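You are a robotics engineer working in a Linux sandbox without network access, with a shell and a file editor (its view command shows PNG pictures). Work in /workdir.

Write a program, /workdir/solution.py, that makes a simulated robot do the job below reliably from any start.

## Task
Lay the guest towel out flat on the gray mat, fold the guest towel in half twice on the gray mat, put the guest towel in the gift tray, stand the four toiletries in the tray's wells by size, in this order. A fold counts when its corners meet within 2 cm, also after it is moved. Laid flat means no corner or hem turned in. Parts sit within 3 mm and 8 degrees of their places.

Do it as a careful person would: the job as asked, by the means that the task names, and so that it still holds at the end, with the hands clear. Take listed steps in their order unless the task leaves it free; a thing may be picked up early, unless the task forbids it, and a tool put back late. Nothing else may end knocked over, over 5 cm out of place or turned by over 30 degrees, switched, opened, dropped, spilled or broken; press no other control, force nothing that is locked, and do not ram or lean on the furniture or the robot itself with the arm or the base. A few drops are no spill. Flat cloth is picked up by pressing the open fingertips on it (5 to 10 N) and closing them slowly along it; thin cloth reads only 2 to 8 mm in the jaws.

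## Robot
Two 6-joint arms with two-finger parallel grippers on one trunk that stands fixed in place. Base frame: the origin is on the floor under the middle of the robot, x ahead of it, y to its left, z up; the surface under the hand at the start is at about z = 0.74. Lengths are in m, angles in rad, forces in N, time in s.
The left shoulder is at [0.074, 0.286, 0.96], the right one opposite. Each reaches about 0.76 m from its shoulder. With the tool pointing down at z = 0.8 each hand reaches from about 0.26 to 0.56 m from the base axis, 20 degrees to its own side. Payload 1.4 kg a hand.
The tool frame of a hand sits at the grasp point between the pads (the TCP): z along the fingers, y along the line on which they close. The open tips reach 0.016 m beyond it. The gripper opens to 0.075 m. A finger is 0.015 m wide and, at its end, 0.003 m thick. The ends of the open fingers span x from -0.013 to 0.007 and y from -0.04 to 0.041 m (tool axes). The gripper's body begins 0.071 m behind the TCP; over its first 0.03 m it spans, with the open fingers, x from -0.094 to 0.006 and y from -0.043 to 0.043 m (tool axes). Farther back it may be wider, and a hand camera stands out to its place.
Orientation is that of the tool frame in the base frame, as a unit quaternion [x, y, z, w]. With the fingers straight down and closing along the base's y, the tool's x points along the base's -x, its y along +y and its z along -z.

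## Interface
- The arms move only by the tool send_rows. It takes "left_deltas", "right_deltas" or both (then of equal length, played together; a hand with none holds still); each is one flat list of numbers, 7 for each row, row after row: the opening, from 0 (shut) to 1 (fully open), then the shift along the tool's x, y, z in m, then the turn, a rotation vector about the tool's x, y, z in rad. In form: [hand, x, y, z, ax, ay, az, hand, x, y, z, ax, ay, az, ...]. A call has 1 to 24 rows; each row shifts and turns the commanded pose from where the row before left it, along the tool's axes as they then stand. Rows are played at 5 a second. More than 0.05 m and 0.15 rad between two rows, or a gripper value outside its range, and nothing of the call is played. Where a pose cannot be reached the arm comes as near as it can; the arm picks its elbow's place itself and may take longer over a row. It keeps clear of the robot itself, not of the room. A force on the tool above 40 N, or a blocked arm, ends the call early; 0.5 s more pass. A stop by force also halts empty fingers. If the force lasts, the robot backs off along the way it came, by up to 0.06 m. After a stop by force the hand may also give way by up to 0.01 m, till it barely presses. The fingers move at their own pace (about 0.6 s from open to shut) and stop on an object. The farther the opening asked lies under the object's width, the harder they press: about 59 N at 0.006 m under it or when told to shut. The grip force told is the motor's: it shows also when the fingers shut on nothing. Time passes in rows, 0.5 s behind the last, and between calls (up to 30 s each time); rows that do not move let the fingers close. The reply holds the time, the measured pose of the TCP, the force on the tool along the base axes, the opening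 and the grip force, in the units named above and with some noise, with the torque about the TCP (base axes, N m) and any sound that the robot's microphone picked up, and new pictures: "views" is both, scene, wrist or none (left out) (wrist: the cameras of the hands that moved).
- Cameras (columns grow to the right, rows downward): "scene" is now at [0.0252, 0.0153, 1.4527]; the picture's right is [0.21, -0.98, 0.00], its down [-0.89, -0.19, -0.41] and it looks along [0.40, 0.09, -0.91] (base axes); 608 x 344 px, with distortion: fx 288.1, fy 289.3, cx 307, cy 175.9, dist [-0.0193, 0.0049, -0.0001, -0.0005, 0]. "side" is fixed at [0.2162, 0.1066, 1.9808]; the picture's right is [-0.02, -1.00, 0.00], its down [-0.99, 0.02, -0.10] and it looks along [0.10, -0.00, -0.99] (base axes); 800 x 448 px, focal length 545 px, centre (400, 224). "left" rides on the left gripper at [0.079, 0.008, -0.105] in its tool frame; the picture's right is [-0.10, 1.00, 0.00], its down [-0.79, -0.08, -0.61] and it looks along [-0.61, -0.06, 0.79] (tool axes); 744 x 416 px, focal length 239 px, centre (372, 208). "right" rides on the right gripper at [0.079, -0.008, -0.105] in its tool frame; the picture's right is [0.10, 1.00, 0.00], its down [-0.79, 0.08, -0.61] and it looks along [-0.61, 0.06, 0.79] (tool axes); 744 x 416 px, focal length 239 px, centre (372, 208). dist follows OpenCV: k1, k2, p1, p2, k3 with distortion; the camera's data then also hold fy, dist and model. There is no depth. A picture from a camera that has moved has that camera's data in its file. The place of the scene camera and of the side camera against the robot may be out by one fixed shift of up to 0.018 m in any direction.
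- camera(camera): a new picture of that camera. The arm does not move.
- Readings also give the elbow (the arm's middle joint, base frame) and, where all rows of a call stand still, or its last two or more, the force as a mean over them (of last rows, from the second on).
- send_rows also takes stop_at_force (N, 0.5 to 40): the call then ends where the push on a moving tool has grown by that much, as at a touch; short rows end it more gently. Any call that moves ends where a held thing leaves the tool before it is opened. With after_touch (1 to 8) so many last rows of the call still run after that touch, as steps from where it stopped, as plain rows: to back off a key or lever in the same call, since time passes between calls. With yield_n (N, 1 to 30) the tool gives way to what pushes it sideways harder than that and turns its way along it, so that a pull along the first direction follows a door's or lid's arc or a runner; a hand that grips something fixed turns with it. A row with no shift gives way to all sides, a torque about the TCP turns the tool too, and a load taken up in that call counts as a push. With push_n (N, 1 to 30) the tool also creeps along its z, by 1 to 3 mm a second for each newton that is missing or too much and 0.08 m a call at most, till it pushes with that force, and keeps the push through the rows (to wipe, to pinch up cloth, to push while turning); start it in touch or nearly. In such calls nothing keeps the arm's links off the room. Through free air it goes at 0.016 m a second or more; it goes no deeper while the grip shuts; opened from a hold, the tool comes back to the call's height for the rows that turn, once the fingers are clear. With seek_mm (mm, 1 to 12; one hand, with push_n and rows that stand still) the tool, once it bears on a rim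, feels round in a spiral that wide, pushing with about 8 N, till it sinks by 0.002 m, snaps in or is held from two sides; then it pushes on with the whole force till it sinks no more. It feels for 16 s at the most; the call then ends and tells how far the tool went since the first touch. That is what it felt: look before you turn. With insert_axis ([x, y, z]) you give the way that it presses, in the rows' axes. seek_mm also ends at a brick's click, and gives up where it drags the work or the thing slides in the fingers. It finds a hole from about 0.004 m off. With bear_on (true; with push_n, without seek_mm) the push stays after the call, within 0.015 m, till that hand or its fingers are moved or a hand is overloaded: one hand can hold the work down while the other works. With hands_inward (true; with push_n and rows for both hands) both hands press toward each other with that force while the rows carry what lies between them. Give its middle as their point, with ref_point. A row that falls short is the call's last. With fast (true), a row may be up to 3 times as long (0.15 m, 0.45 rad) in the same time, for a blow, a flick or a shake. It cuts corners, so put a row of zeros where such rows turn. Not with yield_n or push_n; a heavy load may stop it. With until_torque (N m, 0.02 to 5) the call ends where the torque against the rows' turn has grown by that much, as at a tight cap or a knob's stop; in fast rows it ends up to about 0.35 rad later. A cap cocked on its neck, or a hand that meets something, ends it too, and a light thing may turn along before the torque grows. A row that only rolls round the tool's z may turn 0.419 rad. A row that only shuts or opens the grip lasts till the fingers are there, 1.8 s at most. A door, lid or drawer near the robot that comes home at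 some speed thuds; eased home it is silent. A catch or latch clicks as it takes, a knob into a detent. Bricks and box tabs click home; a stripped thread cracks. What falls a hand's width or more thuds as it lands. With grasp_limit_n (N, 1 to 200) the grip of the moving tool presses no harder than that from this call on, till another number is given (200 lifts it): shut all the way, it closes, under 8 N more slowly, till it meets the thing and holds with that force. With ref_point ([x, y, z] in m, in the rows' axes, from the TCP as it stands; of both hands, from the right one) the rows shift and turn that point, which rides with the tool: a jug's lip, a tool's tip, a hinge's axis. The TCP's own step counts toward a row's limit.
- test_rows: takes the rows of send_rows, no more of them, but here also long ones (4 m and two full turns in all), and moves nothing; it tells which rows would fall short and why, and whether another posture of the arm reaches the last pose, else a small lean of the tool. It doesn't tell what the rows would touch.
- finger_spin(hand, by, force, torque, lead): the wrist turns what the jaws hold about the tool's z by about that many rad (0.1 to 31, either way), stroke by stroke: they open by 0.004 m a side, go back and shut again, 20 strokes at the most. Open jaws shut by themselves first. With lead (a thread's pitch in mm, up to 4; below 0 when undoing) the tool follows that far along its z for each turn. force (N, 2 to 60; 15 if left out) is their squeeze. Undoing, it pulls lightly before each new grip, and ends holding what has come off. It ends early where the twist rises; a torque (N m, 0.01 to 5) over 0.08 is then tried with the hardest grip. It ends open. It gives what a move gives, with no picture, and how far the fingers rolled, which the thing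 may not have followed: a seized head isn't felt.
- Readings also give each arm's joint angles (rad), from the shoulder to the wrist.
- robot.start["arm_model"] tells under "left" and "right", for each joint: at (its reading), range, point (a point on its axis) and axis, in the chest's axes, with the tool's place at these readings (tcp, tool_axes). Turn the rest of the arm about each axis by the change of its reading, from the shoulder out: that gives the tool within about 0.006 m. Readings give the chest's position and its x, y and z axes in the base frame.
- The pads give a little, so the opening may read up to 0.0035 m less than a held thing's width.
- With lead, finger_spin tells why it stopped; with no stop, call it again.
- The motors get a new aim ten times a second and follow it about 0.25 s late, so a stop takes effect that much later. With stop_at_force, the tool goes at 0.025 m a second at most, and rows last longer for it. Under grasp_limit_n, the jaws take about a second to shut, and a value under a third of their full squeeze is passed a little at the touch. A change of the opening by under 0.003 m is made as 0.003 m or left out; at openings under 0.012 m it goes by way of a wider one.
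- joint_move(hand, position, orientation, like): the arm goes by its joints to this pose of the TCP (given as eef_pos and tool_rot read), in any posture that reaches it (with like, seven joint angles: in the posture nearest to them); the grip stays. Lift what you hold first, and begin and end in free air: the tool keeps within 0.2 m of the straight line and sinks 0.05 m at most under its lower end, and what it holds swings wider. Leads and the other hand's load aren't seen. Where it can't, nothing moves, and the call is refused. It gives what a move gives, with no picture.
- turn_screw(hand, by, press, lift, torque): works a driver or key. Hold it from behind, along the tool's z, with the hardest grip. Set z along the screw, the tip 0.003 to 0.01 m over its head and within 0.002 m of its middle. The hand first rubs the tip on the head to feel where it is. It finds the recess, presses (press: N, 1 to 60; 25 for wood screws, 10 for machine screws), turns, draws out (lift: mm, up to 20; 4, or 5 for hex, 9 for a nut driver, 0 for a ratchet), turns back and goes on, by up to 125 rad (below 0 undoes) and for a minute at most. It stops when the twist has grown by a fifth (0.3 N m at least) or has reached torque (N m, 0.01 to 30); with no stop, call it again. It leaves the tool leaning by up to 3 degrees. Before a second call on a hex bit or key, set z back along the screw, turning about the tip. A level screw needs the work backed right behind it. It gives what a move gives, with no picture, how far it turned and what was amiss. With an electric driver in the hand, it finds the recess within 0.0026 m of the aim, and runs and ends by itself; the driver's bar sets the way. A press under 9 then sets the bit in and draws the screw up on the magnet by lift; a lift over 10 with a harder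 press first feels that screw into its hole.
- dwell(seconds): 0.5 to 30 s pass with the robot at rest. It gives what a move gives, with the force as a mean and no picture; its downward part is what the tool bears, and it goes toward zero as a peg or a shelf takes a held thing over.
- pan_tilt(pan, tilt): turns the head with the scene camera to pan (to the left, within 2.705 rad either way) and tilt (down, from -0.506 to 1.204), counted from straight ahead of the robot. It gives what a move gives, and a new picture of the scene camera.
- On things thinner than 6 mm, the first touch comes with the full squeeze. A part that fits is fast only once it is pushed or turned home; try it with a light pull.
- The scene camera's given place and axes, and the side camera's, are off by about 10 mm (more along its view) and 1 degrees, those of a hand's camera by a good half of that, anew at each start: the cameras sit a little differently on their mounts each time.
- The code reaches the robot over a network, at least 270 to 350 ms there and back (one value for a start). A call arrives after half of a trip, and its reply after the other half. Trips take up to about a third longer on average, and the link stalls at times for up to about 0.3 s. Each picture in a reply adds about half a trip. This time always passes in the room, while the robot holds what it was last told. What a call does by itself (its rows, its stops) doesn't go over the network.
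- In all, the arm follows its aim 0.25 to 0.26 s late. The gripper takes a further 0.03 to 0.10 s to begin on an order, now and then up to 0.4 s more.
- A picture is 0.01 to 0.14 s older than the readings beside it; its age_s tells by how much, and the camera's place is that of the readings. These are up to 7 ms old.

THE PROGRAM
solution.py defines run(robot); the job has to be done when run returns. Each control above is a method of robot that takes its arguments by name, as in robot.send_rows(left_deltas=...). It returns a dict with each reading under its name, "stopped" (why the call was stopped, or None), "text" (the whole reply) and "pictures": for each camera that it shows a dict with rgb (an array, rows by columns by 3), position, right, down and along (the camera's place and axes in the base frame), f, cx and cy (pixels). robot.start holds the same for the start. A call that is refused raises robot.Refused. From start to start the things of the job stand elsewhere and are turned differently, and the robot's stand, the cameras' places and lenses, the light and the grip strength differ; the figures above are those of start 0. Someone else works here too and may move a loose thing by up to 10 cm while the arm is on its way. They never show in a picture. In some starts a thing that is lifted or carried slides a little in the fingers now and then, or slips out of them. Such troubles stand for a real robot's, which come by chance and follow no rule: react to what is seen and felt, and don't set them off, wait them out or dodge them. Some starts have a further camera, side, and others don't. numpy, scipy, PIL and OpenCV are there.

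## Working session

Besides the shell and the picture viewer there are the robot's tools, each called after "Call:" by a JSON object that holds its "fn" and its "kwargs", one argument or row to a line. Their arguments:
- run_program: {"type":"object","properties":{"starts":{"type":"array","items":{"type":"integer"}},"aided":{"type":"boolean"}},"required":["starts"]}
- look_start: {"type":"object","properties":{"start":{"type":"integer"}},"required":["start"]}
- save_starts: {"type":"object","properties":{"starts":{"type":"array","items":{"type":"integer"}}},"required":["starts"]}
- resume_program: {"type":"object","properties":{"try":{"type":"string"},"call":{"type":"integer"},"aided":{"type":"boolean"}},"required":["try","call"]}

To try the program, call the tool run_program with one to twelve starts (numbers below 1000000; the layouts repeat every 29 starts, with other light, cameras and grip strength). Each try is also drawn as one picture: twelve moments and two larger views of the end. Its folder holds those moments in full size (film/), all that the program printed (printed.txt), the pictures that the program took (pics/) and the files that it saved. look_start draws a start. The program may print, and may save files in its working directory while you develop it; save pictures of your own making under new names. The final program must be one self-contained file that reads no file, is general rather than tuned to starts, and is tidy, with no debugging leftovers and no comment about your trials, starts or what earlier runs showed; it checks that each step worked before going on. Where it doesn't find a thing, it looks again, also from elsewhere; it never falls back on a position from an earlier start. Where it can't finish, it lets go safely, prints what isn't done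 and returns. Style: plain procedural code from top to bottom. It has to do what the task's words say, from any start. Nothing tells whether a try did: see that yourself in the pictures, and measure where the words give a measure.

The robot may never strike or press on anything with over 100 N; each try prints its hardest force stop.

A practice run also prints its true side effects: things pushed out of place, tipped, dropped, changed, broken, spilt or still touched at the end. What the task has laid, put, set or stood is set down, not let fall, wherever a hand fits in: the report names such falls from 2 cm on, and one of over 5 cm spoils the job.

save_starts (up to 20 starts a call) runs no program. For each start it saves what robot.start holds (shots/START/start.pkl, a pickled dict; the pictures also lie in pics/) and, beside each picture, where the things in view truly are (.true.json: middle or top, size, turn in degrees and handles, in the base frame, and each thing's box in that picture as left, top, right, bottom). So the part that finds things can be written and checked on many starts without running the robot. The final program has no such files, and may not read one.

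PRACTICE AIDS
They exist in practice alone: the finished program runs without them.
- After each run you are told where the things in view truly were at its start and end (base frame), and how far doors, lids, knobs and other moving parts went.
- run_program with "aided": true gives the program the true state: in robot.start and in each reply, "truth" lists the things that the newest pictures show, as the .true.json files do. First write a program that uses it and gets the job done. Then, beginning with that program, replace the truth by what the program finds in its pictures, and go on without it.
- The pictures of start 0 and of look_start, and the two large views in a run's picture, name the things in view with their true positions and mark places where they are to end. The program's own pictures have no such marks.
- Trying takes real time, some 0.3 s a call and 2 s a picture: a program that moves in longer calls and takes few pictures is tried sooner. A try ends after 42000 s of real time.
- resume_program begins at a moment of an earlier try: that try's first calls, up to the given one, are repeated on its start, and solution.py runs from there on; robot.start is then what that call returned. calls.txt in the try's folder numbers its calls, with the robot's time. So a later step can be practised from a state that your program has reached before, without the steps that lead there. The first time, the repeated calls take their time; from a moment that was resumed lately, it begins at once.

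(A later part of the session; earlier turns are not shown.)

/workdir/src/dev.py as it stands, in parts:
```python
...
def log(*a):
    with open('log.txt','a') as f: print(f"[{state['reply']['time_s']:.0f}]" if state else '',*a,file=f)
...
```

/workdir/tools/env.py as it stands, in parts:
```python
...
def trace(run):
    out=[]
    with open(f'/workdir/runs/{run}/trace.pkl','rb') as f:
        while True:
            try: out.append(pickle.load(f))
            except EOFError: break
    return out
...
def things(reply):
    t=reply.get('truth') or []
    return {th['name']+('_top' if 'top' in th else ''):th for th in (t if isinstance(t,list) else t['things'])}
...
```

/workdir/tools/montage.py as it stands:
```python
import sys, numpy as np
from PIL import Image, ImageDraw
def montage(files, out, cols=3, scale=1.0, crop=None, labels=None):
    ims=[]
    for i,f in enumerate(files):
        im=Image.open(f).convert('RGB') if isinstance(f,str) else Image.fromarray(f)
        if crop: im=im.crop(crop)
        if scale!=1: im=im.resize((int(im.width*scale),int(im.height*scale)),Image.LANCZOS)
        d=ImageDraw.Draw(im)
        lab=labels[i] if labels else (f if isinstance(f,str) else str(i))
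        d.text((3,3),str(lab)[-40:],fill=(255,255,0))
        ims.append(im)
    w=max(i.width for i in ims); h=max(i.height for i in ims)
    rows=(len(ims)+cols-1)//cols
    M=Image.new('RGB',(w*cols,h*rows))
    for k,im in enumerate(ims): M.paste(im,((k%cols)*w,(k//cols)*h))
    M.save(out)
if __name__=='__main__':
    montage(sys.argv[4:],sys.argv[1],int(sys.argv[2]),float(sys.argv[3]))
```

```bash
cd /workdir; cat src/i_fold.py src/dev.py src/x7.py; cat tools/build.sh tools/fake.py
```

```text
# ---------------------------------------------------------------- folding

def arc(grip, crease, radius, height):
    """The track that turns a gripped edge over a crease that lies so far inward of the grip."""
    return [hover(grip, crease + radius * run, height * z, cant)
            for run, z, cant in ((-0.6, 0.7, V["cant"] * 0.7), (0.0, 1.0, 0.0), (0.5, 0.8, -V["cant"] * 0.7))]


def mirrored(grip, edge_at, below):
    """The grip as it sets its edge down at a place, turned over, on so many layers."""
    return {**landing(edge_at, -grip["inward"], -grip["side"], grip["depth"], grip["layers"], MAT_TOP + LAYER * below), "tilt": grip["tilt"]}


def first_fold(rim):
    """Lift the near hem, which draws the far one within reach, and lay it on that."""
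    near_left, near_right, far_right, far_left = corners_of(rim)
    along = unit(near_left - near_right)
    ahead, grips = -left_of(along), {}

    def track_of(grip):
        return [hover(grip, *stop) for stop in ((0.0, 0.03, 0.3), (-0.035, 0.14, 0.2), (-0.02, 0.1, 0.0), (0.015, 0.075, -0.3))]
    for hand, corner in (("right", near_right), ("left", near_left)):
        grips[hand] = clamp(corner - SIDE[hand] * along * INSET, ahead, -1, V["depth1"], play=0.15)
        steady_tilt(hand, grips[hand], track_of)
    if not all(take(h, grip, rim) for h, grip in grips.items()):
        return False
    tracks = {h: track_of(grip) for h, grip in grips.items()}
    corners = {h: grip["spot"] + ahead * 0.11 + SIDE[h] * along * INSET for h, grip in grips.items()}
    for back, height in ((0.016, 0.05), (0.003, 0.025)):
        if not carry({h: track + track[-1:] for h, track in tracks.items()}, 0.025, "wrist"):
            return False
        tw("hover")
        landings = {}
        for hand, grip in grips.items():
            outward = SIDE[hand] * along
            corner = corner_near(seen(hand), corners[hand], ahead, outward)
            true = state["T"][[k for k in range(4) if state["T"][k, 2] < 0.752]]
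            true = true[length(true[:, :2] - corners[hand]).argmin(), :2] if len(true) else corners[hand]
            log("far", hand, corners[hand], corner, true)
            corners[hand] = true - 0.003 * (ahead + outward) if corner is None or length(corner - true) > 0.012 else corner
            landings[hand] = mirrored(grip, corners[hand] - outward * (INSET - 0.003) + along * V["glide"] - ahead * (0.05 - grip["depth"]), 1)
            log("landing", fit_turn(hand, landings[hand]))
        tracks = {h: [hover(end, back, height, 0.3)] for h, end in landings.items()}
    if not carry(tracks, 0.025):
        return False
    set_down(landings)
    return True


def second_fold(rim):
    """Lay the strip's right end on its left one."""
    near_left, near_right, far_right, far_left = corners_of(rim)
    along = unit(far_left - far_right)
    grip = clamp(far_right + unit(near_right - far_right) * V["from2"], along, 1, V["depth2"], 2, play=0.15)
    crease = length(far_left - far_right) / 2 - grip["depth"]

    def track_of(grip):
        return [hover(grip, 0.012, 0.035, V["cant"] * 0.8), *arc(grip, crease, crease - 0.02, V["high2"])]
    log("fold2", steady_tilt("left", grip, track_of))
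    end = mirrored(grip, far_left + unit(near_left - far_left) * V["from2"] - along * V["short2"], 2)
    fit_turn("left", end)
    if not take("left", grip, rim):
        return False
    for k, stop in enumerate(track_of(grip)):
        if not carry({"left": [stop]}, 0.025, DEV_BOTH if k == 2 else None):
            return False
        if k == 2: tw("arc")
    if not carry({"left": [hover(end, 0.005, 0.045, 0.3)]}, 0.025, DEV_BOTH):
        return False
    tw("hover2")
    set_down({"left": end})
    return True


def middle_fold(rim):
    """Lift the strip by its middle, so that both halves hang together, and lay them down."""
    corners = corners_of(rim)
    near_left, near_right, far_right, far_left = corners
    along = unit(far_left + near_left - far_right - near_right)
    grip = nip((far_left + far_right) / 2 + left_of(along) * V["from2"], along, 1, 0.06, 2)
    if not take("left", grip, rim):
        return False
    hang = LONG / 2 - 0.028
    end = landing(grip["spot"] - along * 0.11 + left_of(along) * 0.02, along, 1, 0.035, 4)
    log("fold2", steady_tilt("left", end, lambda grip: laying(grip, hang, 0.04)))
    if not carry({"left": [hover(grip, 0.0, z, 0.0) for z in (0.1, 0.21, 0.21)]}, 0.03, DEV_BOTH):
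        return False
    tw("lifted2")
    track = laying(end, hang, 0.04)
    if not carry({"left": track[:1] * 4}, 0.03) or not carry({"left": track}, 0.022):
        return False
    set_down({"left": end})
    return True


def move_to_tray(rim, how, tray=True):
    """Take all four layers by their open end, and lay the towel into the tray."""
    corners = corners_of(rim)
    near_left, near_right, far_right, far_left = corners
    inward = unit(far_right + near_right - far_left - near_left)
    edge_at = far_left + unit(near_left - far_left) * V["from3"]
    grip = nip(edge_at + inward * 0.05, inward, -1, JAW, 4) if how == "nip" else clamp(edge_at, inward, -1, 0.058, 4, play=0.15)
    if how == "crease":
        inward = -inward
        grip = clamp((far_right + near_right) / 2, inward, 1, 0.055, 4, play=0.15)
    side = grip["side"]
    to_middle = in_frame(corners.mean(0), np.append(grip["spot"], heading(inward)))
    hang, options = LONG / 2 - 0.06, []
    for lie in state["tray"][2] + np.array([0.5, -0.5]) * np.pi if tray else [heading(inward)]:
        middle = from_frame([(STRIP - TRAY_HALF[0] + WALL) / 2, 0.0], state["tray"]) if tray else corners.mean(0)
        spot, floor = from_frame(-to_middle + [0.005, 0], np.append(middle, lie)), FLOOR if tray else MAT_TOP
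        end = nip(spot, ray(lie), side, JAW, 4, floor) if how == "nip" else landing(spot - ray(lie) * grip["depth"], ray(lie), side, grip["depth"], 4, floor, 0.1)
        options.append((steady_tilt("left", end, lambda grip: laying(grip, hang, 0.01)), end))
    log("into", how, [(round(c, 2), l["turn"], l["spot"]) for c, l in options])
    end = min(options, key=lambda option: option[0])[1]
    if not take("left", grip, rim):
        return False
    lean = 0.3 if how == "nip" else 0.6
    lift = [hover(grip, *stop) for stop in ((0.005, 0.04, lean), (0.04, 0.1, 0.7 * lean), (0.09, 0.16, 0.2), (0.11, 0.22, 0.0))]
    if not carry({"left": lift}, 0.03, DEV_BOTH):
        return False
    tw("lifted4")
    track = laying(end, hang, 0.01)
    start, first, (top, wish) = aimed_tip("left"), aimed_angles("left"), track[0]
    last = unwound("left", top, wish)
    if tray and not carry({"left": [(start + (at(top, 0.98) - start) * t, first + (last - first) * t) for t in (0.25, 0.5, 0.75, 1)]}, 0.04):
        return False
    if not carry({"left": track[:1] * 4}, 0.03) or not carry({"left": track}, 0.022):
        return False
    set_down({"left": end})
    return True

# ---- DEV
import os, pickle, time as _time
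np.set_printoptions(precision=4,suppress=True,linewidth=200)
def startno(): return int(os.getcwd().split('start')[-1].split('_')[0])
def log(*a):
    with open('log.txt','a') as f: print(f"[{state['reply']['time_s']:.0f}]" if state else '',*a,file=f)
class Spy:
    def __init__(s,robot):
        os.makedirs('pics',exist_ok=True); s.r=robot; s.start=robot.start; s.Refused=robot.Refused; s.seen=set(os.listdir('pics')); s.n=0; s.t0=_time.time(); s.truth=robot.start.get('truth'); s.known={}; s.note(s.truth)
        s.rec('start',{},robot.start,sorted(f for f in s.seen if f.endswith('png')))
    def note(s,t):
        for th in (t if isinstance(t,list) else t['things']) if t else []:
            if 'centre' in th: s.known[th['name']]=th
    def rec(s,name,kw,r,files):
        d={k:v for k,v in r.items() if k!='pictures'}
        d['pictures']={c:{k:v for k,v in p.items() if k!='rgb'} for c,p in (r.get('pictures') or {}).items()}
        with open('trace.pkl','ab') as f: pickle.dump(dict(n=s.n,call=name,kw=kw,reply=d,files=files,real=_time.time()-s.t0,aim=dict(state.get('aim',{})),mount=dict(state.get('mount',{})),st={k:state.get(k) for k in ('error','head','cast','mat','mount','tray','solids','things')}),f)
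    def __getattr__(s,name):
        fn=getattr(s.r,name)
        def call(**kw):
            r=fn(**kw); s.n+=1
            now=set(os.listdir('pics')); files=sorted(f for f in now-s.seen if f.endswith('png')); s.seen=now
            s.rec(name,kw,r,files)
            if r.get('truth'): s.truth=r['truth']; s.note(s.truth)
            hs=[h for h in HANDS if h+'_deltas' in kw]
            with open('log.txt','a') as f:
                print(f"  #{s.n} t={r.get('time_s')} real={_time.time()-s.t0:.0f} {name}",{k:(len(v)//7 if 'deltas' in k else v) for k,v in kw.items()},
                  *[f"{h[0]} {r[h+'_eef_pos']} F{r[h+'_ft_force']} w{r[h+'_grip_width']} g{r[h+'_finger_force']}" for h in hs if h+'_eef_pos' in r],(r.get('stopped') or '')[:90],['NOTE '+l[:170] for l in r['text'].split('\n') if 'out of reach' in l or 'leant' in l or 'sound' in l or 'thud' in l] or '',files,file=f)
            return r
        return call
def true_thing(name): return state['robot'].known.get(name)
def tw(tag=''):
    T=true_thing('guest towel')
    if T is None: log(tag,'no towel'); return state.get('T')
    c=np.array(T['own_corners']); state['T']=c
    log(tag,'TOWEL',c.tolist(),'open',T['lies_open'],'top',T['top_z'],'edges',np.round(np.linalg.norm(c-np.roll(c,-1,0),axis=1),3),'diag',np.round(np.linalg.norm(c[:2]-c[2:],axis=1),3))
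    return c
def truth_solids():
    t,b=true_thing('gift tray'),true_thing('black prep board')
    if t: state['tray']=np.array([*t['centre'][:2],np.radians(t['yaw'])]); state['solids'].update(tray_solids(state['tray']))
    state['solids']['board']=(np.array([*b['centre'][:2],np.radians(b['yaw']+90)]) if b else state['mat']+[-0.01,-0.28,0],BOARD_HALF,0,BOARD_TOP)
    for k in ['hand cream pot','bath salts tube','rose oil vial','balm stick']:
        t=true_thing(k)
        if t: state['solids'][k]=(np.array([*t['centre'][:2],0]),np.zeros(2),max(t['size'][:2])/2,t['foot_top_z'][1])
def next_job():
    import json,fcntl
    with open('/workdir/tmp/queue.json','r+') as f:
        fcntl.flock(f,fcntl.LOCK_EX); q=json.load(f); job=q.pop(0); f.seek(0); f.truncate(); json.dump(q,f)
    return job
def restore(run):
    t=state['reply']['time_s']; tr=[]
    with open(f'/workdir/runs/{run}/trace.pkl','rb') as f:
        while True:
            try: tr.append(pickle.load(f))
            except EOFError: break
    k=min(range(len(tr)-1),key=lambda k:abs((tr[k]['reply'].get('time_s') or -9)-t))
    state.update({a:b for a,b in tr[k+1]['st'].items() if b is not None}); state['aim']=tr[k+1]['aim']
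    state['sent']={h:reading_for(h,*state['aim'][h]) for h in HANDS}
    state['jaw']={h:(0.0 if grip_width(h)<0.015 else min(grip_width(h),JAW)) for h in HANDS}
    for e in tr[:k+1]: state['robot'].note(e['reply'].get('truth'))
    log('restored',run,tr[k]['n'],t,tr[k]['reply']['time_s'])
def play(legs,**k):
    return move({h:[l[h] for l in legs] for h in legs[0]},**k)

DEV_VIEWS,DEV_SCENE,DEV_BOTH='wrist','scene','both'
def run(robot):
    global V
    n=startno(); robot=Spy(robot); begin(robot); v=n//29%12
    middle=v%3>0
    V=dict(wide=0.045,depth1=(0.043,0.05)[v%2],glide=0.0 if middle else 0.012,from2=(0.05,0.06,0.045)[v%3],from3=0.05,depth2=0.052,high2=0.06,cant=0.6,short2=0.0,
           carry=[('clamp','nip'),('nip','clamp'),('crease','clamp'),('nip','crease')][v%4]); log(V)
    ok=survey(); log('survey',ok,state.get('mat'),state.get('caltray'),true_thing('gift tray'))
    truth_solids()
    state['place']=work_place(); log('place',state['place'])
    flat=False; spreads=0; swings=0
    for attempt in range(7):
        park(HANDS); rim,shown=towel_outline(); tw(f'look{attempt}')
        uneven=unevenness(rim,shown,np.array([SHORT,LONG])); log('uneven',uneven); opened=true_thing('guest towel')['lies_open']
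        if uneven.max()<1 or (opened>0.985 and spreads>1): flat=True; break
        if state['reply']['time_s']>190: break
        grips=long_hem(rim,shown,1.2 if attempt==1 else 0.5) if attempt and spreads<3 else None
        if grips:
            if not(all(take(h,g,rim) for h,g in grips.items()) and spread(grips)): log('MISS'); let_go()
            spreads+=1
        else:
            grip=free_corner(rim,shown); spreads=0; swings+=1
            if not(grip and take('left',grip,rim) and swing(grip,rim.mean(0),swings==1)): log('MISS'); let_go()
    if not flat: return
    log('FLAT'); state['fine']=True
    if not first_fold(rim): return log('MISS')
    park(HANDS); rim,shown=towel_outline(0.749); c=tw('fold1'); log('uneven',unevenness(rim,shown,np.array([SHORT/2,LONG])),corners_of(rim))
    if state['reply']['time_s']>270: return
    if not (middle_fold if middle else second_fold)(rim): return log('MISS')
    park(HANDS); rim,shown=towel_outline(0.757); c=tw('fold2'); log('uneven',unevenness(rim,shown,np.array([SHORT/2,LONG/2])),corners_of(rim))
    for k,how in enumerate(V['carry']):
        last=k==1 or state['reply']['time_s']>235
        if state['reply']['time_s']>275 or np.ptp(c[:,:2],axis=0).max()>0.06 and 'fake' not in os.getcwd(): return
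        if not move_to_tray(rim,how,last): return log('MISS')
        park(HANDS); rim,shown=towel_outline(0.757); c=tw('moved'); log('tray',in_frame(state['T'],state['tray']))
        if last: return
#!/bin/bash
cd /workdir; cat $(for n in "$@"; do echo src/$n.py; done) > solution.py; python -m py_compile solution.py && wc -l solution.py
# offline smoke test: flat-shaded pictures, perfect arms, towel follows a script
import sys,pickle,numpy as np,os,json,importlib.util,cv2,copy,time
sys.path.insert(0,'/workdir/tools')
import viz
from scipy.spatial.transform import Rotation as Rot
class Fake:
    class Refused(Exception): pass
    def __init__(s,n,mod):
        s.start=pickle.load(open(f'/workdir/shots/{n%29}/start.pkl','rb')); s.m=mod; s.T=viz.truth(n)
        s.start['truth']=list(s.T.values()); s.r=dict(s.start); s.k=0; s.mount={}; s.releases=0; s.held=False; s.shut=False
        for h in('left','right'):
            p,R=s.pose(s.start,h); q=s.start['pictures'][h]; s.mount[h]=R.T@(np.array(q['position'])-p),R.T@np.column_stack([q['right'],q['down'],q['along']])
        s.head=dict(s.start['pictures']['scene']); s.mat=np.array(s.T['gray mat_top']['top'][:2])
    def pose(s,r,h): return np.array(r[h+'_eef_pos']),Rot.from_quat(r[h+'_tool_rot']).as_matrix()
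    def towel(s):
        k=s.releases-1; m=s.m; f=lambda P:m.from_frame(np.array(P),m.state['place'])
        if k<0:
            e=pickle.load(open('/workdir/tmp/rims.pkl','rb'))[0]; o=s.mat-[0.371,0.19]; return e[4][:,:2]+o,e[2][::3]+o
        if k==0: P=f([[0.06,0.15],[0.06,-0.18],[0.3,-0.06],[0.31,0.15]]); return P[[3,0,1,2]],P
        if k==1 and s.held and s.r['left_eef_pos'][2]>0.79 and s.r['right_eef_pos'][2]>0.79 and s.r['left_grip_width']<0.01 and s.r['right_grip_width']<0.01: P=f([[0.02,0.188],[0.02,-0.188],[0.155,-0.188],[0.155,0.188]])
        elif k==1: P=f([[0,0.188],[0,-0.188],[0.258,-0.188],[0.258,0.188]])
        elif k==2: P=f([[0.02,0.188],[0.02,-0.188],[0.15,-0.188],[0.15,0.188]])
        else: P=f([[0.025,0.188],[0.025,0.005],[0.155,0.005],[0.155,0.188]])
        return P,P
    def render(s,name,r):
        q=dict(s.head if name=='scene' else s.start['pictures'][name])
        if name!='scene':
            p,R=s.pose(r,name); cp,cR=s.mount[name]; A=R@cR; q.update(position=p+R@cp,right=A[:,0],down=A[:,1],along=A[:,2])
        q={k:(np.array(v) if isinstance(v,list) else v) for k,v in q.items()}
        if q.get('dist') is None: q.pop('dist',None)
        im=np.zeros_like(q['rgb']); im[:]=(200,155,105)
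        def poly(P,col):
            P=np.concatenate([np.linspace(a,b,20) for a,b in zip(P,np.roll(P,-1,0))]); uv=viz.proj(q,P)-0.5; uv=np.clip(uv[np.isfinite(uv).all(1)],-9000,9000)
            if len(uv)>2: cv2.fillPoly(im,[np.round(uv*16).astype(np.int32)],col,cv2.LINE_AA,4)
        poly(viz.rect(s.mat,[0.4,0.9],0,0.7413)[::30],(150,150,150))
        b=s.T['black prep board']; poly(viz.rect(b['centre'],b['size'],b['yaw'],0.75)[::30],(70,70,72))
        b=s.T['gift tray']; poly(viz.rect(b['centre'],b['size'],b['yaw'],0.774)[::30],(105,80,70))
        P=s.towel()[1]; poly(np.c_[P,np.full(len(P),0.745)],(160,135,200))
        if name!='scene':
            for side in(1,-1):
                uv=viz.proj(q,p+s.m.finger_points(r[name+'_grip_width']+0.002,side)@R.T)-0.5; cv2.fillConvexPoly(im,cv2.convexHull(np.round(uv).astype(np.int32)),(35,35,35))
        q['rgb']=im; return q
    def done(s,r,cams):
        r['pictures']={c:s.render(c,r) for c in cams}; t=copy.deepcopy(s.start['truth'])
        for x in t:
            if x['name']=='guest towel': x['own_corners']=np.c_[s.towel()[0],np.full(4,0.743)].tolist(); x['lies_open']=1.0 if s.releases==2 else 0.4
        r['truth']=t; s.r=r; return r
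    def pan_tilt(s,pan,tilt):
        a=np.array([np.cos(pan)*np.cos(tilt),np.sin(pan)*np.cos(tilt),-np.sin(tilt)]); r=np.array([np.sin(pan),-np.cos(pan),0])
        s.head.update(along=a,right=r,down=np.cross(a,r)); return s.done(dict(s.r),['scene'])
    def camera(s,camera): return s.done(dict(s.r),[camera])
    def send_rows(s,**k):
        r=dict(s.r); lim=3 if k.get('fast') else 1; s.k+=1; hs=[h for h in('left','right') if h+'_deltas' in k]; r['stopped']=None; r['text']=''
        for h in hs:
            p,R=s.pose(r,h)
            rows=np.array(k[h+'_deltas']).reshape(-1,7); assert 1<=len(rows)<=24
            bad=9;room=9
            for row in rows:
                assert np.linalg.norm(row[1:4])<=0.05*lim+1e-9 and np.linalg.norm(row[4:])<=0.15*lim+1e-9
                p=p+R@row[1:4];R=R@Rot.from_rotvec(row[4:]).as_matrix()
                bad=min(bad,s.m.reach_margin(h,p,R)); room=min(room,s.m.clearance(p+s.m.hand_points(h,row[0]*0.075)@R.T).min())
            if bad<0 or room<0: print('  call',s.k,h,'margin',round(float(bad),3),'room',round(float(room),3),p.round(3),s.m.joint_angles(h,p,R)[0].round(1))
            if 'push_n' in k: p=p+R[:,2]*(0.7445-p[2]-0.016*R[2,2])/R[2,2]; s.held=True
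            r[h+'_eef_pos']=p.tolist();r[h+'_tool_rot']=Rot.from_matrix(R).as_quat().tolist();r[h+'_grip_width']=max(0.005,row[0]*0.075)
        if s.held and 'push_n' not in k and row[0]>0.1 and all(r[h+'_grip_width']>0.01 for h in('left','right')) and s.shut: s.held=False; s.releases+=1
        s.shut=any(r[h+'_grip_width']<0.01 for h in('left','right'))
        r['time_s']+=len(rows)*0.2+0.9
        return s.done(r,{'wrist':hs,'scene':['scene'],'both':hs+['scene']}.get(k.get('views'),[]))
for n in map(int,sys.argv[1:]):
    d=f'/workdir/tmp/fake_start{n}'; os.system(f'rm -rf {d}; mkdir -p {d}/pics'); os.chdir(d); t0=time.time()
    sp=importlib.util.spec_from_file_location('sol','/workdir/solution.py');m=importlib.util.module_from_spec(sp);sp.loader.exec_module(m)
    f=Fake(n,m); m.run(f); print(n,'ok sim',round(f.r['time_s']),'calls',f.k,'real',round(time.time()-t0)); sys.stdout.flush(); os.system('grep -E "${PAT:-MISS}" log.txt | grep -v TOWEL')
```

View /workdir/tmp/m2.png

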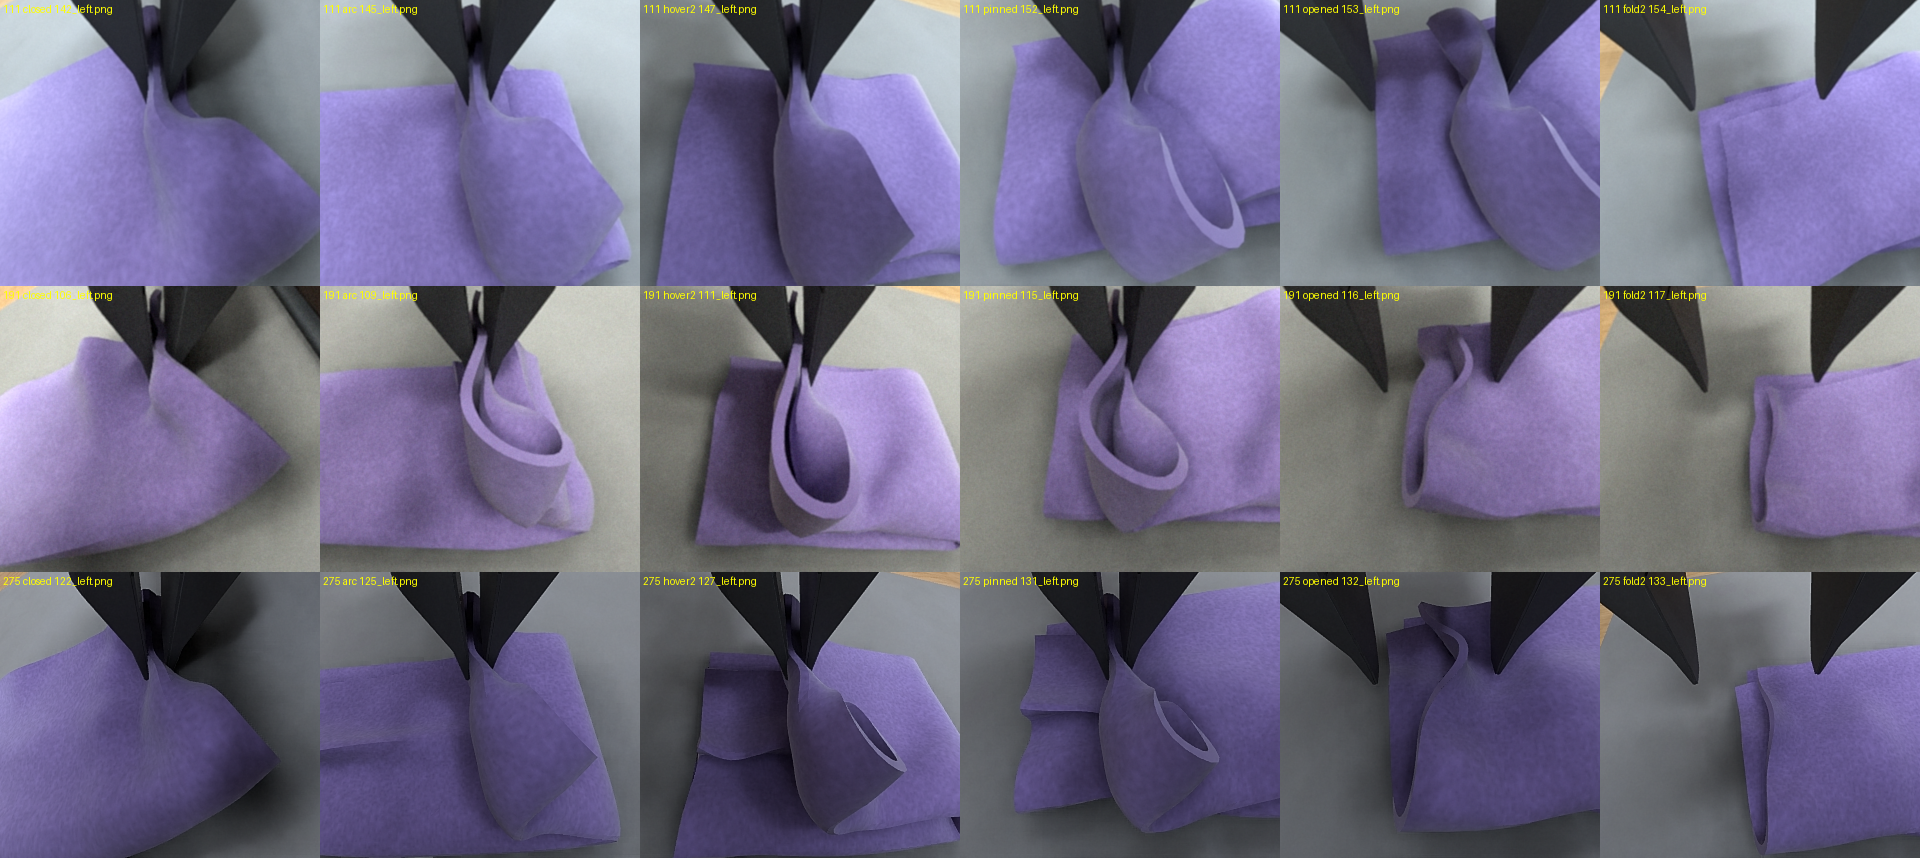

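```bash
cd /workdir; cat tools/f2.py; for r in 017 018 019; do python3 tools/f2.py $r fold1,fold2,moved; done 2>&1 | cut -c1-220
```

```text
# corners (bottom..top) relative to their mean: (along toward open end, across toward corner side, height) cm
import sys,re,glob,os,numpy as np,pickle
sys.path.insert(0,'/workdir/tools')
from env import trace,things
for d in sorted(glob.glob(f'/workdir/runs/{sys.argv[1]}_start*'),key=lambda s:int(s.split('start')[-1])):
    tr=trace(os.path.basename(d)); n=0; order=None; how=''; L=open(d+'/log.txt').read()
    if 'fold2 TOWEL' not in L: continue
    print(d.split('start')[-1],'middle' if 'lifted2' in L else 'end',re.search(r"'from2': [\d.]+",L).group(0), 'real',re.findall(r'real=(\d+)',L)[-1])
    for l in L.split('\n'):
        if l.startswith('  #'): n=int(l.split()[0][1:])
        if ' into ' in l: how=l.split()[2]
        m=re.match(r'\[(\d+)\] ([\w ]+?) TOWEL (\[\[.*\]\]) open ([\d.]+) top ([\d.]+)',l)
        if not m: continue
        c=np.array(eval(m.group(3)))*100; t=m.group(2)
        if t=='fold1':
            y=np.argsort(c[:,1]); R=y[:2][np.argsort(c[y[:2],2])]; Lf=y[2:][np.argsort(c[y[2:],2])]
            order=[R[1],R[0],Lf[0],Lf[1]] if 'lifted2' in L else [Lf[0],Lf[1],R[1],R[0]]
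        if t in sys.argv[2].split(',') and order is not None:
            a=np.array([0,1.]); b=np.array([1.,0])
            if t=='moved':
                mid=np.array(things(tr[n]['reply'])['guest towel']['centre'][:2])*100; v=c[:,:2].mean(0)-mid; th=np.arctan2(v[1],v[0])+0.6; a=np.array([np.cos(th),np.sin(th)]); b=np.array([a[1],-a[0]])
            r=c[order]-[*c[:,:2].mean(0),74.13]
            print('  ',t[:6],how,' '.join('(%+.1f %+.1f %.1f)'%(q[:2]@a,q[:2]@b,q[2]) for q in r),'top',m.group(5))
106 end 'from2': 0.065 real 1394
   fold1  (+18.3 +1.9 0.2) (+18.6 +0.8 0.8) (-17.7 -0.7 1.2) (-19.1 -1.8 0.2) top 0.762
   fold2  (-0.4 +0.3 0.2) (+0.1 -0.7 0.7) (+0.0 +0.8 1.6) (+0.3 -0.5 3.4) top 0.784
22 end 'from2': 0.035 real 1494
   fold1  (+18.4 +1.2 0.2) (+18.7 +1.8 1.4) (-17.8 -1.0 1.7) (-19.2 -2.1 0.2) top 0.762
   fold2  (-0.4 +0.2 0.2) (+0.0 +0.7 1.5) (+1.1 -0.2 1.4) (-0.8 -0.7 2.2) top 0.791
   moved [(np.float64(0.75), (-0.3 +1.0 4.5) (-0.2 +1.4 5.4) (+1.4 -1.0 5.8) (-0.9 -1.4 6.1) top 0.809
71 end 'from2': 0.065 real 1192
   fold1  (+18.0 -0.6 0.2) (+18.5 -1.1 1.3) (-17.6 +1.3 0.9) (-18.8 +0.4 0.2) top 0.762
   fold2  (-1.2 +0.9 0.2) (-0.8 +0.5 1.3) (+1.5 -0.5 0.7) (+0.6 -1.0 2.4) top 0.777
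173 end 'from2': 0.065 real 1471
   fold1  (+17.6 -1.7 0.3) (+19.0 -2.6 1.4) (-16.7 +3.8 0.6) (-19.9 +0.6 0.2) top 0.766
   fold2  (-1.0 +1.6 0.3) (+0.2 +0.7 0.4) (+1.3 +0.5 0.6) (-0.5 -2.7 4.9) top 0.79
   moved [(np.float64(0.27), (-9.6 +3.9 3.8) (+2.1 -0.3 1.7) (+3.9 -0.4 2.0) (+3.6 -3.3 3.2) top 0.792
176 end 'from2': 0.035 real 1264
   fold1  (+18.5 -0.6 0.2) (+18.7 -0.2 1.9) (-18.0 +1.5 0.9) (-19.2 -0.7 0.2) top 0.76
   fold2  (-0.8 +0.4 0.2) (-0.5 +1.1 1.1) (+1.0 +0.4 1.2) (+0.2 -1.8 3.5) top 0.778
339 end 'from2': 0.065 real 1490
   fold1  (+18.2 +1.1 0.2) (+18.8 -0.2 2.0) (-17.7 +0.8 1.4) (-19.2 -1.6 0.2) top 0.761
   fold2  (-0.9 +1.6 0.2) (-0.0 +0.7 1.6) (+1.4 -0.5 1.5) (-0.4 -1.9 2.9) top 0.784
   moved [(np.float64(0.78), (-7.5 +4.1 3.3) (+2.9 -0.7 2.0) (+3.2 -1.7 2.3) (+1.4 -1.7 3.5) top 0.794
86 middle 'from2': 0.045 real 2856
   fold1  (-18.5 +0.0 1.3) (-18.4 +1.2 0.2) (+18.9 -0.6 0.3) (+17.9 -0.6 0.9) top 0.763
   fold2  (-1.1 -1.2 0.2) (+0.6 -0.1 0.2) (+1.2 -0.2 0.7) (-0.7 +1.6 1.3) top 0.779
   moved crease (-1.6 +0.9 0.2) (+0.2 +1.3 0.4) (+1.8 -2.7 1.4) (-0.4 +0.5 1.3) top 0.776
   moved clamp (-3.8 +0.8 1.7) (+0.7 +0.6 3.5) (+1.9 -1.9 2.4) (+1.1 +0.5 5.9) top 0.806
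111 end 'from2': 0.05 real 2922
   fold1  (+18.0 -0.3 0.6) (+19.5 -1.2 1.6) (-17.8 +1.8 1.6) (-19.7 -0.2 0.2) top 0.763
   fold2  (-1.6 +1.8 0.2) (-0.1 +0.9 1.0) (+1.9 -0.5 1.0) (-0.3 -2.0 1.7) top 0.776
   moved nip (-1.8 +1.3 1.7) (-0.2 +0.7 1.8) (+1.6 -0.8 1.7) (+0.5 -1.3 4.3) top 0.799
118 middle 'from2': 0.06 real 2939
   fold1  (-18.6 +2.0 0.9) (-18.7 +1.8 0.2) (+18.9 -1.9 0.3) (+18.3 -1.9 1.8) top 0.765
   fold2  (-2.3 +2.0 0.2) (-0.5 +0.6 0.5) (+1.3 -1.6 0.3) (+1.6 -0.9 1.3) top 0.775
   moved clamp (-1.2 +0.8 1.7) (+2.2 +0.4 3.5) (+2.7 -1.8 3.5) (-3.6 +0.6 4.5) top 0.816
149 middle 'from2': 0.045 real 2713
   fold1  (-18.3 +1.0 1.9) (-18.7 +0.9 0.2) (+18.8 -0.8 0.5) (+18.3 -1.1 2.2) top 0.763
   fold2  (-2.5 +1.8 0.2) (+0.9 -1.1 0.3) (+2.0 -0.3 0.7) (-0.4 -0.3 3.0) top 0.781
   moved nip (+0.0 +1.2 2.1) (-2.5 -0.3 1.7) (+0.5 -0.5 1.7) (+2.0 -0.4 5.2) top 0.809
191 end 'from2': 0.05 real 2849
   fold1  (+18.1 +0.7 0.2) (+18.9 +0.4 0.7) (-17.8 +0.8 0.3) (-19.4 -1.8 0.2) top 0.76
   fold2  (-0.8 +0.9 0.2) (+0.1 +0.8 0.6) (+0.9 +0.4 1.6) (-0.3 -2.1 3.5) top 0.785
   moved crease (-0.7 +1.4 0.3) (+0.2 +0.1 0.8) (+1.2 -0.2 1.6) (-0.7 -1.2 2.7) top 0.787
   moved clamp (-0.5 +0.7 2.8) (+1.2 +0.2 4.3) (+0.9 +0.1 5.3) (-1.5 -1.0 5.7) top 0.805
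209 middle 'from2': 0.06 real 2818
   fold1  (-19.0 -1.9 1.8) (-17.8 -0.8 0.2) (+18.6 +1.1 0.2) (+18.3 +1.6 1.4) top 0.762
   fold2  (-4.1 +1.8 0.2) (+0.8 -0.8 0.2) (+1.7 -0.7 0.7) (+1.5 -0.3 1.9) top 0.773
   moved nip (-0.4 -1.0 1.7) (-0.3 +1.0 3.0) (+0.5 +0.2 3.5) (+0.3 -0.2 4.7) top 0.808
275 end 'from2': 0.05 real 3049
   fold1  (+18.3 +1.5 0.3) (+18.8 -1.0 1.8) (-18.7 -0.7 1.6) (-18.4 +0.2 0.2) top 0.763
   fold2  (-0.1 +1.4 0.3) (+0.3 -0.5 0.9) (+1.0 -0.9 1.4) (-1.2 +0.1 2.3) top 0.783
   moved nip (-1.2 +1.0 0.4) (+0.9 -0.9 0.7) (+1.1 -0.9 1.2) (-0.8 +0.8 1.8) top 0.781
   moved clamp (-1.6 -1.9 1.7) (+1.0 -0.7 1.7) (+0.9 +0.3 2.0) (-0.2 +2.4 4.5) top 0.796
309 middle 'from2': 0.06 real 2531
   fold1  (-17.9 +1.2 0.8) (-18.3 +0.2 0.2) (+18.2 +1.1 0.3) (+18.1 -2.4 3.5) top 0.776
   fold2  (-2.2 +2.8 0.2) (+2.4 -1.0 0.2) (-0.2 -0.2 0.8) (+0.1 -1.6 1.8) top 0.781
   moved crease (-2.3 +3.7 0.3) (+3.3 -2.3 0.2) (-0.1 -0.9 1.2) (-1.0 -0.6 2.1) top 0.779
341 middle 'from2': 0.045 real 3060
   fold1  (-18.4 -0.7 2.3) (-18.3 -1.3 0.2) (+18.4 +1.2 0.3) (+18.3 +0.9 1.5) top 0.764
   fold2  (-2.5 +1.9 0.2) (+0.0 -0.7 0.3) (+1.0 -0.7 0.7) (+1.6 -0.6 1.5) top 0.775
   moved nip (-1.0 +2.3 2.6) (-1.0 -0.5 1.7) (+0.4 -1.0 1.7) (+1.5 -0.8 1.7) top 0.797
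369 end 'from2': 0.05 real 2748
   fold1  (+18.1 +4.4 0.2) (+18.9 -4.1 1.8) (-18.2 -3.3 1.5) (-18.9 +3.0 0.2) top 0.769
   fold2  (+1.8 +3.5 0.2) (+1.9 -5.6 2.0) (-0.6 -2.0 1.9) (-3.1 +4.0 1.0) top 0.787
```

```bash
cd /workdir; cat tools/env.py; cat tools/wt.py; cat > tools/hz.py <<'E'
# heights of the four corners over time after a tag
import sys,re,glob,os,numpy as np
sys.path.insert(0,'/workdir/tools')
from env import trace,things
for run in sys.argv[2:]:
    tr=trace(run); L=open(f'/workdir/runs/{run}/log.txt').read().split('\n'); n=0; marks={}
    for l in L:
        if l.startswith('  #'): n=int(l.split()[0][1:])
        m=re.match(r'\[(\d+)\] ([\w ]+?) TOWEL',l)
        if m: marks[n]=m.group(2)
    first=[k for k,v in marks.items() if v==sys.argv[1]][0]
    print(run)
    for e in tr[first-2:first+9]:
        t=things(e['reply']).get('guest towel') if e['reply'].get('truth') else None
        if t and 'own_corners' in t: print('  ',e['n'],round(e['reply']['time_s']),marks.get(e['n'],''),np.round((np.array(t['own_corners'])[:,2]-0.7413)*100,1))
E
python3 tools/hz.py fold1 019_start341 019_start149 019_start118
```

```text
import sys,os,glob,pickle,json,numpy as np
sys.path.insert(0,'/workdir/tools')
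from PIL import Image
from montage import montage
import viz
def load_src(*names,g=None):
    for n in names: exec(compile(open(f'/workdir/src/{n}.py').read(),n,'exec'),g)
def trace(run):
    out=[]
    with open(f'/workdir/runs/{run}/trace.pkl','rb') as f:
        while True:
            try: out.append(pickle.load(f))
            except EOFError: break
    return out
def full_reply(run,e):
    r=dict(e['reply']); r['pictures']={c:dict(p) for c,p in r['pictures'].items()}
    for c in list(r['pictures']):
        f=[x for x in e['files'] if x.endswith(f'_{c}.png')]
        if f: r['pictures'][c]['rgb']=np.array(Image.open(f'/workdir/runs/{run}/pics/{f[-1]}').convert('RGB')); r['pictures'][c]['file']=f[-1]
        else: del r['pictures'][c]
    return r
def things(reply):
    t=reply.get('truth') or []
    return {th['name']+('_top' if 'top' in th else ''):th for th in (t if isinstance(t,list) else t['things'])}
np.set_printoptions(precision=4,suppress=True,linewidth=200)
def draw_edges(g,view,rows,window=3,im=None):
    import cv2
    im=view['rgb'].copy() if im is None else im
    px,n,off,w,inv=g['find_edges'](view,rows,window)
    for p,o,ww,i in zip(px,off,w,inv):
        if i>0: cv2.circle(im,tuple(p.round().astype(int)),1,(0,255,0) if ww>0.3 and abs(o)<1.5 else (255,255,0) if ww>0.3 else (255,0,0),-1)
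    return im
# wrist crops at logged tags: wt.py out cols hand AFTER TAGREGEX run...   (first picture of that hand at or after the tag's call)
import sys,re; sys.path.insert(0,'/workdir/tools')
from env import *
import cv2
ims=[];labs=[];runs=[]
for a in sys.argv[6:]: runs+=[a] if '_' in a else sorted((os.path.basename(d) for d in glob.glob(f'/workdir/runs/{a}_start*')),key=lambda s:int(s.split('start')[-1]))
for run in runs:
    L=open(f'/workdir/runs/{run}/log.txt').read()
    after,_,until=sys.argv[4].partition(':')
    if after not in L: continue
    L=L[L.index(after):]; L=L[:L.index(until)+60] if until and until in L else L; last=None
    for l in L.split('\n'):
        f=re.findall(r"(\d+_%s.png)"%sys.argv[3],l)
        if f: last=f[-1]
        t=re.match(r"\[\d+\] (\w+)",l)
        if t and last and re.fullmatch(sys.argv[5],t.group(1)) and (not labs or last not in labs[-1]):
            im=np.array(Image.open(f'/workdir/runs/{run}/pics/{last}').convert('RGB'))[::-1,::-1][130:416,212:532]
            ims.append(np.ascontiguousarray(im)); labs.append(f'{run[9:]} {t.group(1)} {last}')
montage(ims,sys.argv[1],int(sys.argv[2]),labels=labs)
019_start341
   107 230  [0.3 1.5 2.3 0.2]
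   108 234  [0.3 1.5 2.3 0.2]Traceback (most recent call last):
  File "/workdir/tools/hz.py", line 15, in <module>
    if t and 'own_corners' in t: print('  ',e['n'],round(e['reply']['time_s']),marks.get(e['n'],''),np.round((np.array(t['own_corners'])[:,2]-0.7413)*100,1))
                                                         ~~~~~~~~~~^^^^^^^^^^
KeyError: 'time_s'
```

```bash
cd /workdir; sed -i "s/round(e\['reply'\]\['time_s'\])/e['reply'].get('time_s')/" tools/hz.py; python3 tools/hz.py fold1 019_start341 019_start149 019_start118; python3 tools/hz.py fold2 019_start191 019_start149; python3 tools/wt.py tmp/m.png 5 left 'FLAT:fold2 TOWEL' 'hover|over|pinned|opened|fold1' 019_start341 019_start149 019_start118
```

```text
019_start341
   107 230.4  [0.3 1.5 2.3 0.2]
   108 233.9  [0.3 1.5 2.3 0.2]
   109 None fold1 [0.3 1.5 2.3 0.2]
   110 237.7  [0.3 1.5 2.3 0.2]
   111 239.4  [0.3 1.5 2.3 0.2]
   112 240.5  [0.3 1.5 2.3 0.2]
   113 241.6  [0.3 1.5 2.3 0.2]
   114 244.3  [0.3 1.5 2.3 0.2]
   115 248.8  [0.3 1.5 2.  0.2]
   116 251.7 lifted2 [3.  4.1 5.4 3.2]
   117 254.5  [2.5 3.9 4.6 2.9]
019_start149
   92 198.8  [0.5 2.2 1.9 0.2]
   93 202.3  [0.5 2.2 1.9 0.2]
   94 None fold1 [0.5 2.2 1.9 0.2]
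   95 206.0  [0.5 2.2 1.9 0.2]
   96 207.7  [0.5 2.2 1.9 0.2]
   97 208.9  [0.5 2.2 1.9 0.2]
   98 209.9  [0.5 2.2 1.9 0.2]
   99 212.6  [0.5 2.2 1.9 0.2]
   100 216.1  [0.5 2.4 1.8 0.2]
   101 218.9 lifted2 [2.8 5.4 5.  2.5]
   102 221.8  [2.2 4.8 3.9 1.9]
019_start118
   91 196.1  [0.3 1.8 0.9 0.2]
   92 199.6  [0.3 1.8 0.9 0.2]
   93 None fold1 [0.3 1.8 0.9 0.2]
   94 202.5  [0.3 1.8 0.9 0.2]
   95 204.2  [0.3 1.8 0.9 0.2]
   96 205.2  [0.3 1.8 0.9 0.2]
   97 206.3  [0.3 1.8 0.9 0.2]
   98 209.0  [0.3 1.7 0.9 0.2]
   99 213.4  [0.4 1.7 0.9 0.2]
   100 216.3 lifted2 [2.6 4.9 6.2 4.9]
   101 219.1  [1.9 4.4 4.8 3.9]
019_start191
   96 200.8  [0.2 0.6 1.6 3.5]
   97 204.1  [0.2 0.6 1.6 3.5]
   98 None fold2 [0.2 0.6 1.6 3.5]
   99 207.9  [0.2 0.6 1.6 3.5]
   100 209.6  [0.2 0.6 1.6 3.5]
   101 210.7  [0.2 0.6 1.6 3.5]
   102 211.8  [0.2 0.6 1.6 3.5]
   103 214.4  [0.2 0.6 1.6 3.5]
   104 218.4  [0.2 0.7 1.6 3.3]
   105 220.6  [0.2 0.7 1.6 3.3]
   106 223.9 lifted4 [6.5 7.3 7.3 9.7]
019_start149
   110 237.0  [0.7 3.  0.2 0.3]
   111 240.3  [0.7 3.  0.2 0.3]
   112 None fold2 [0.7 3.  0.2 0.3]
   113 244.1  [0.7 3.  0.2 0.3]
   114 245.8  [0.7 3.  0.2 0.3]
   115 246.8  [0.7 3.  0.2 0.3]
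   116 248.0  [0.7 3.  0.2 0.3]
   117 250.7  [1.3 3.1 0.2 0.3]
   118 252.7  [1.2 2.6 1.  0.2]
   119 256.1 lifted4 [19.9 22.7 20.9 18.7]
   120 259.8  [20.9 23.8 22.4 20. ]
```

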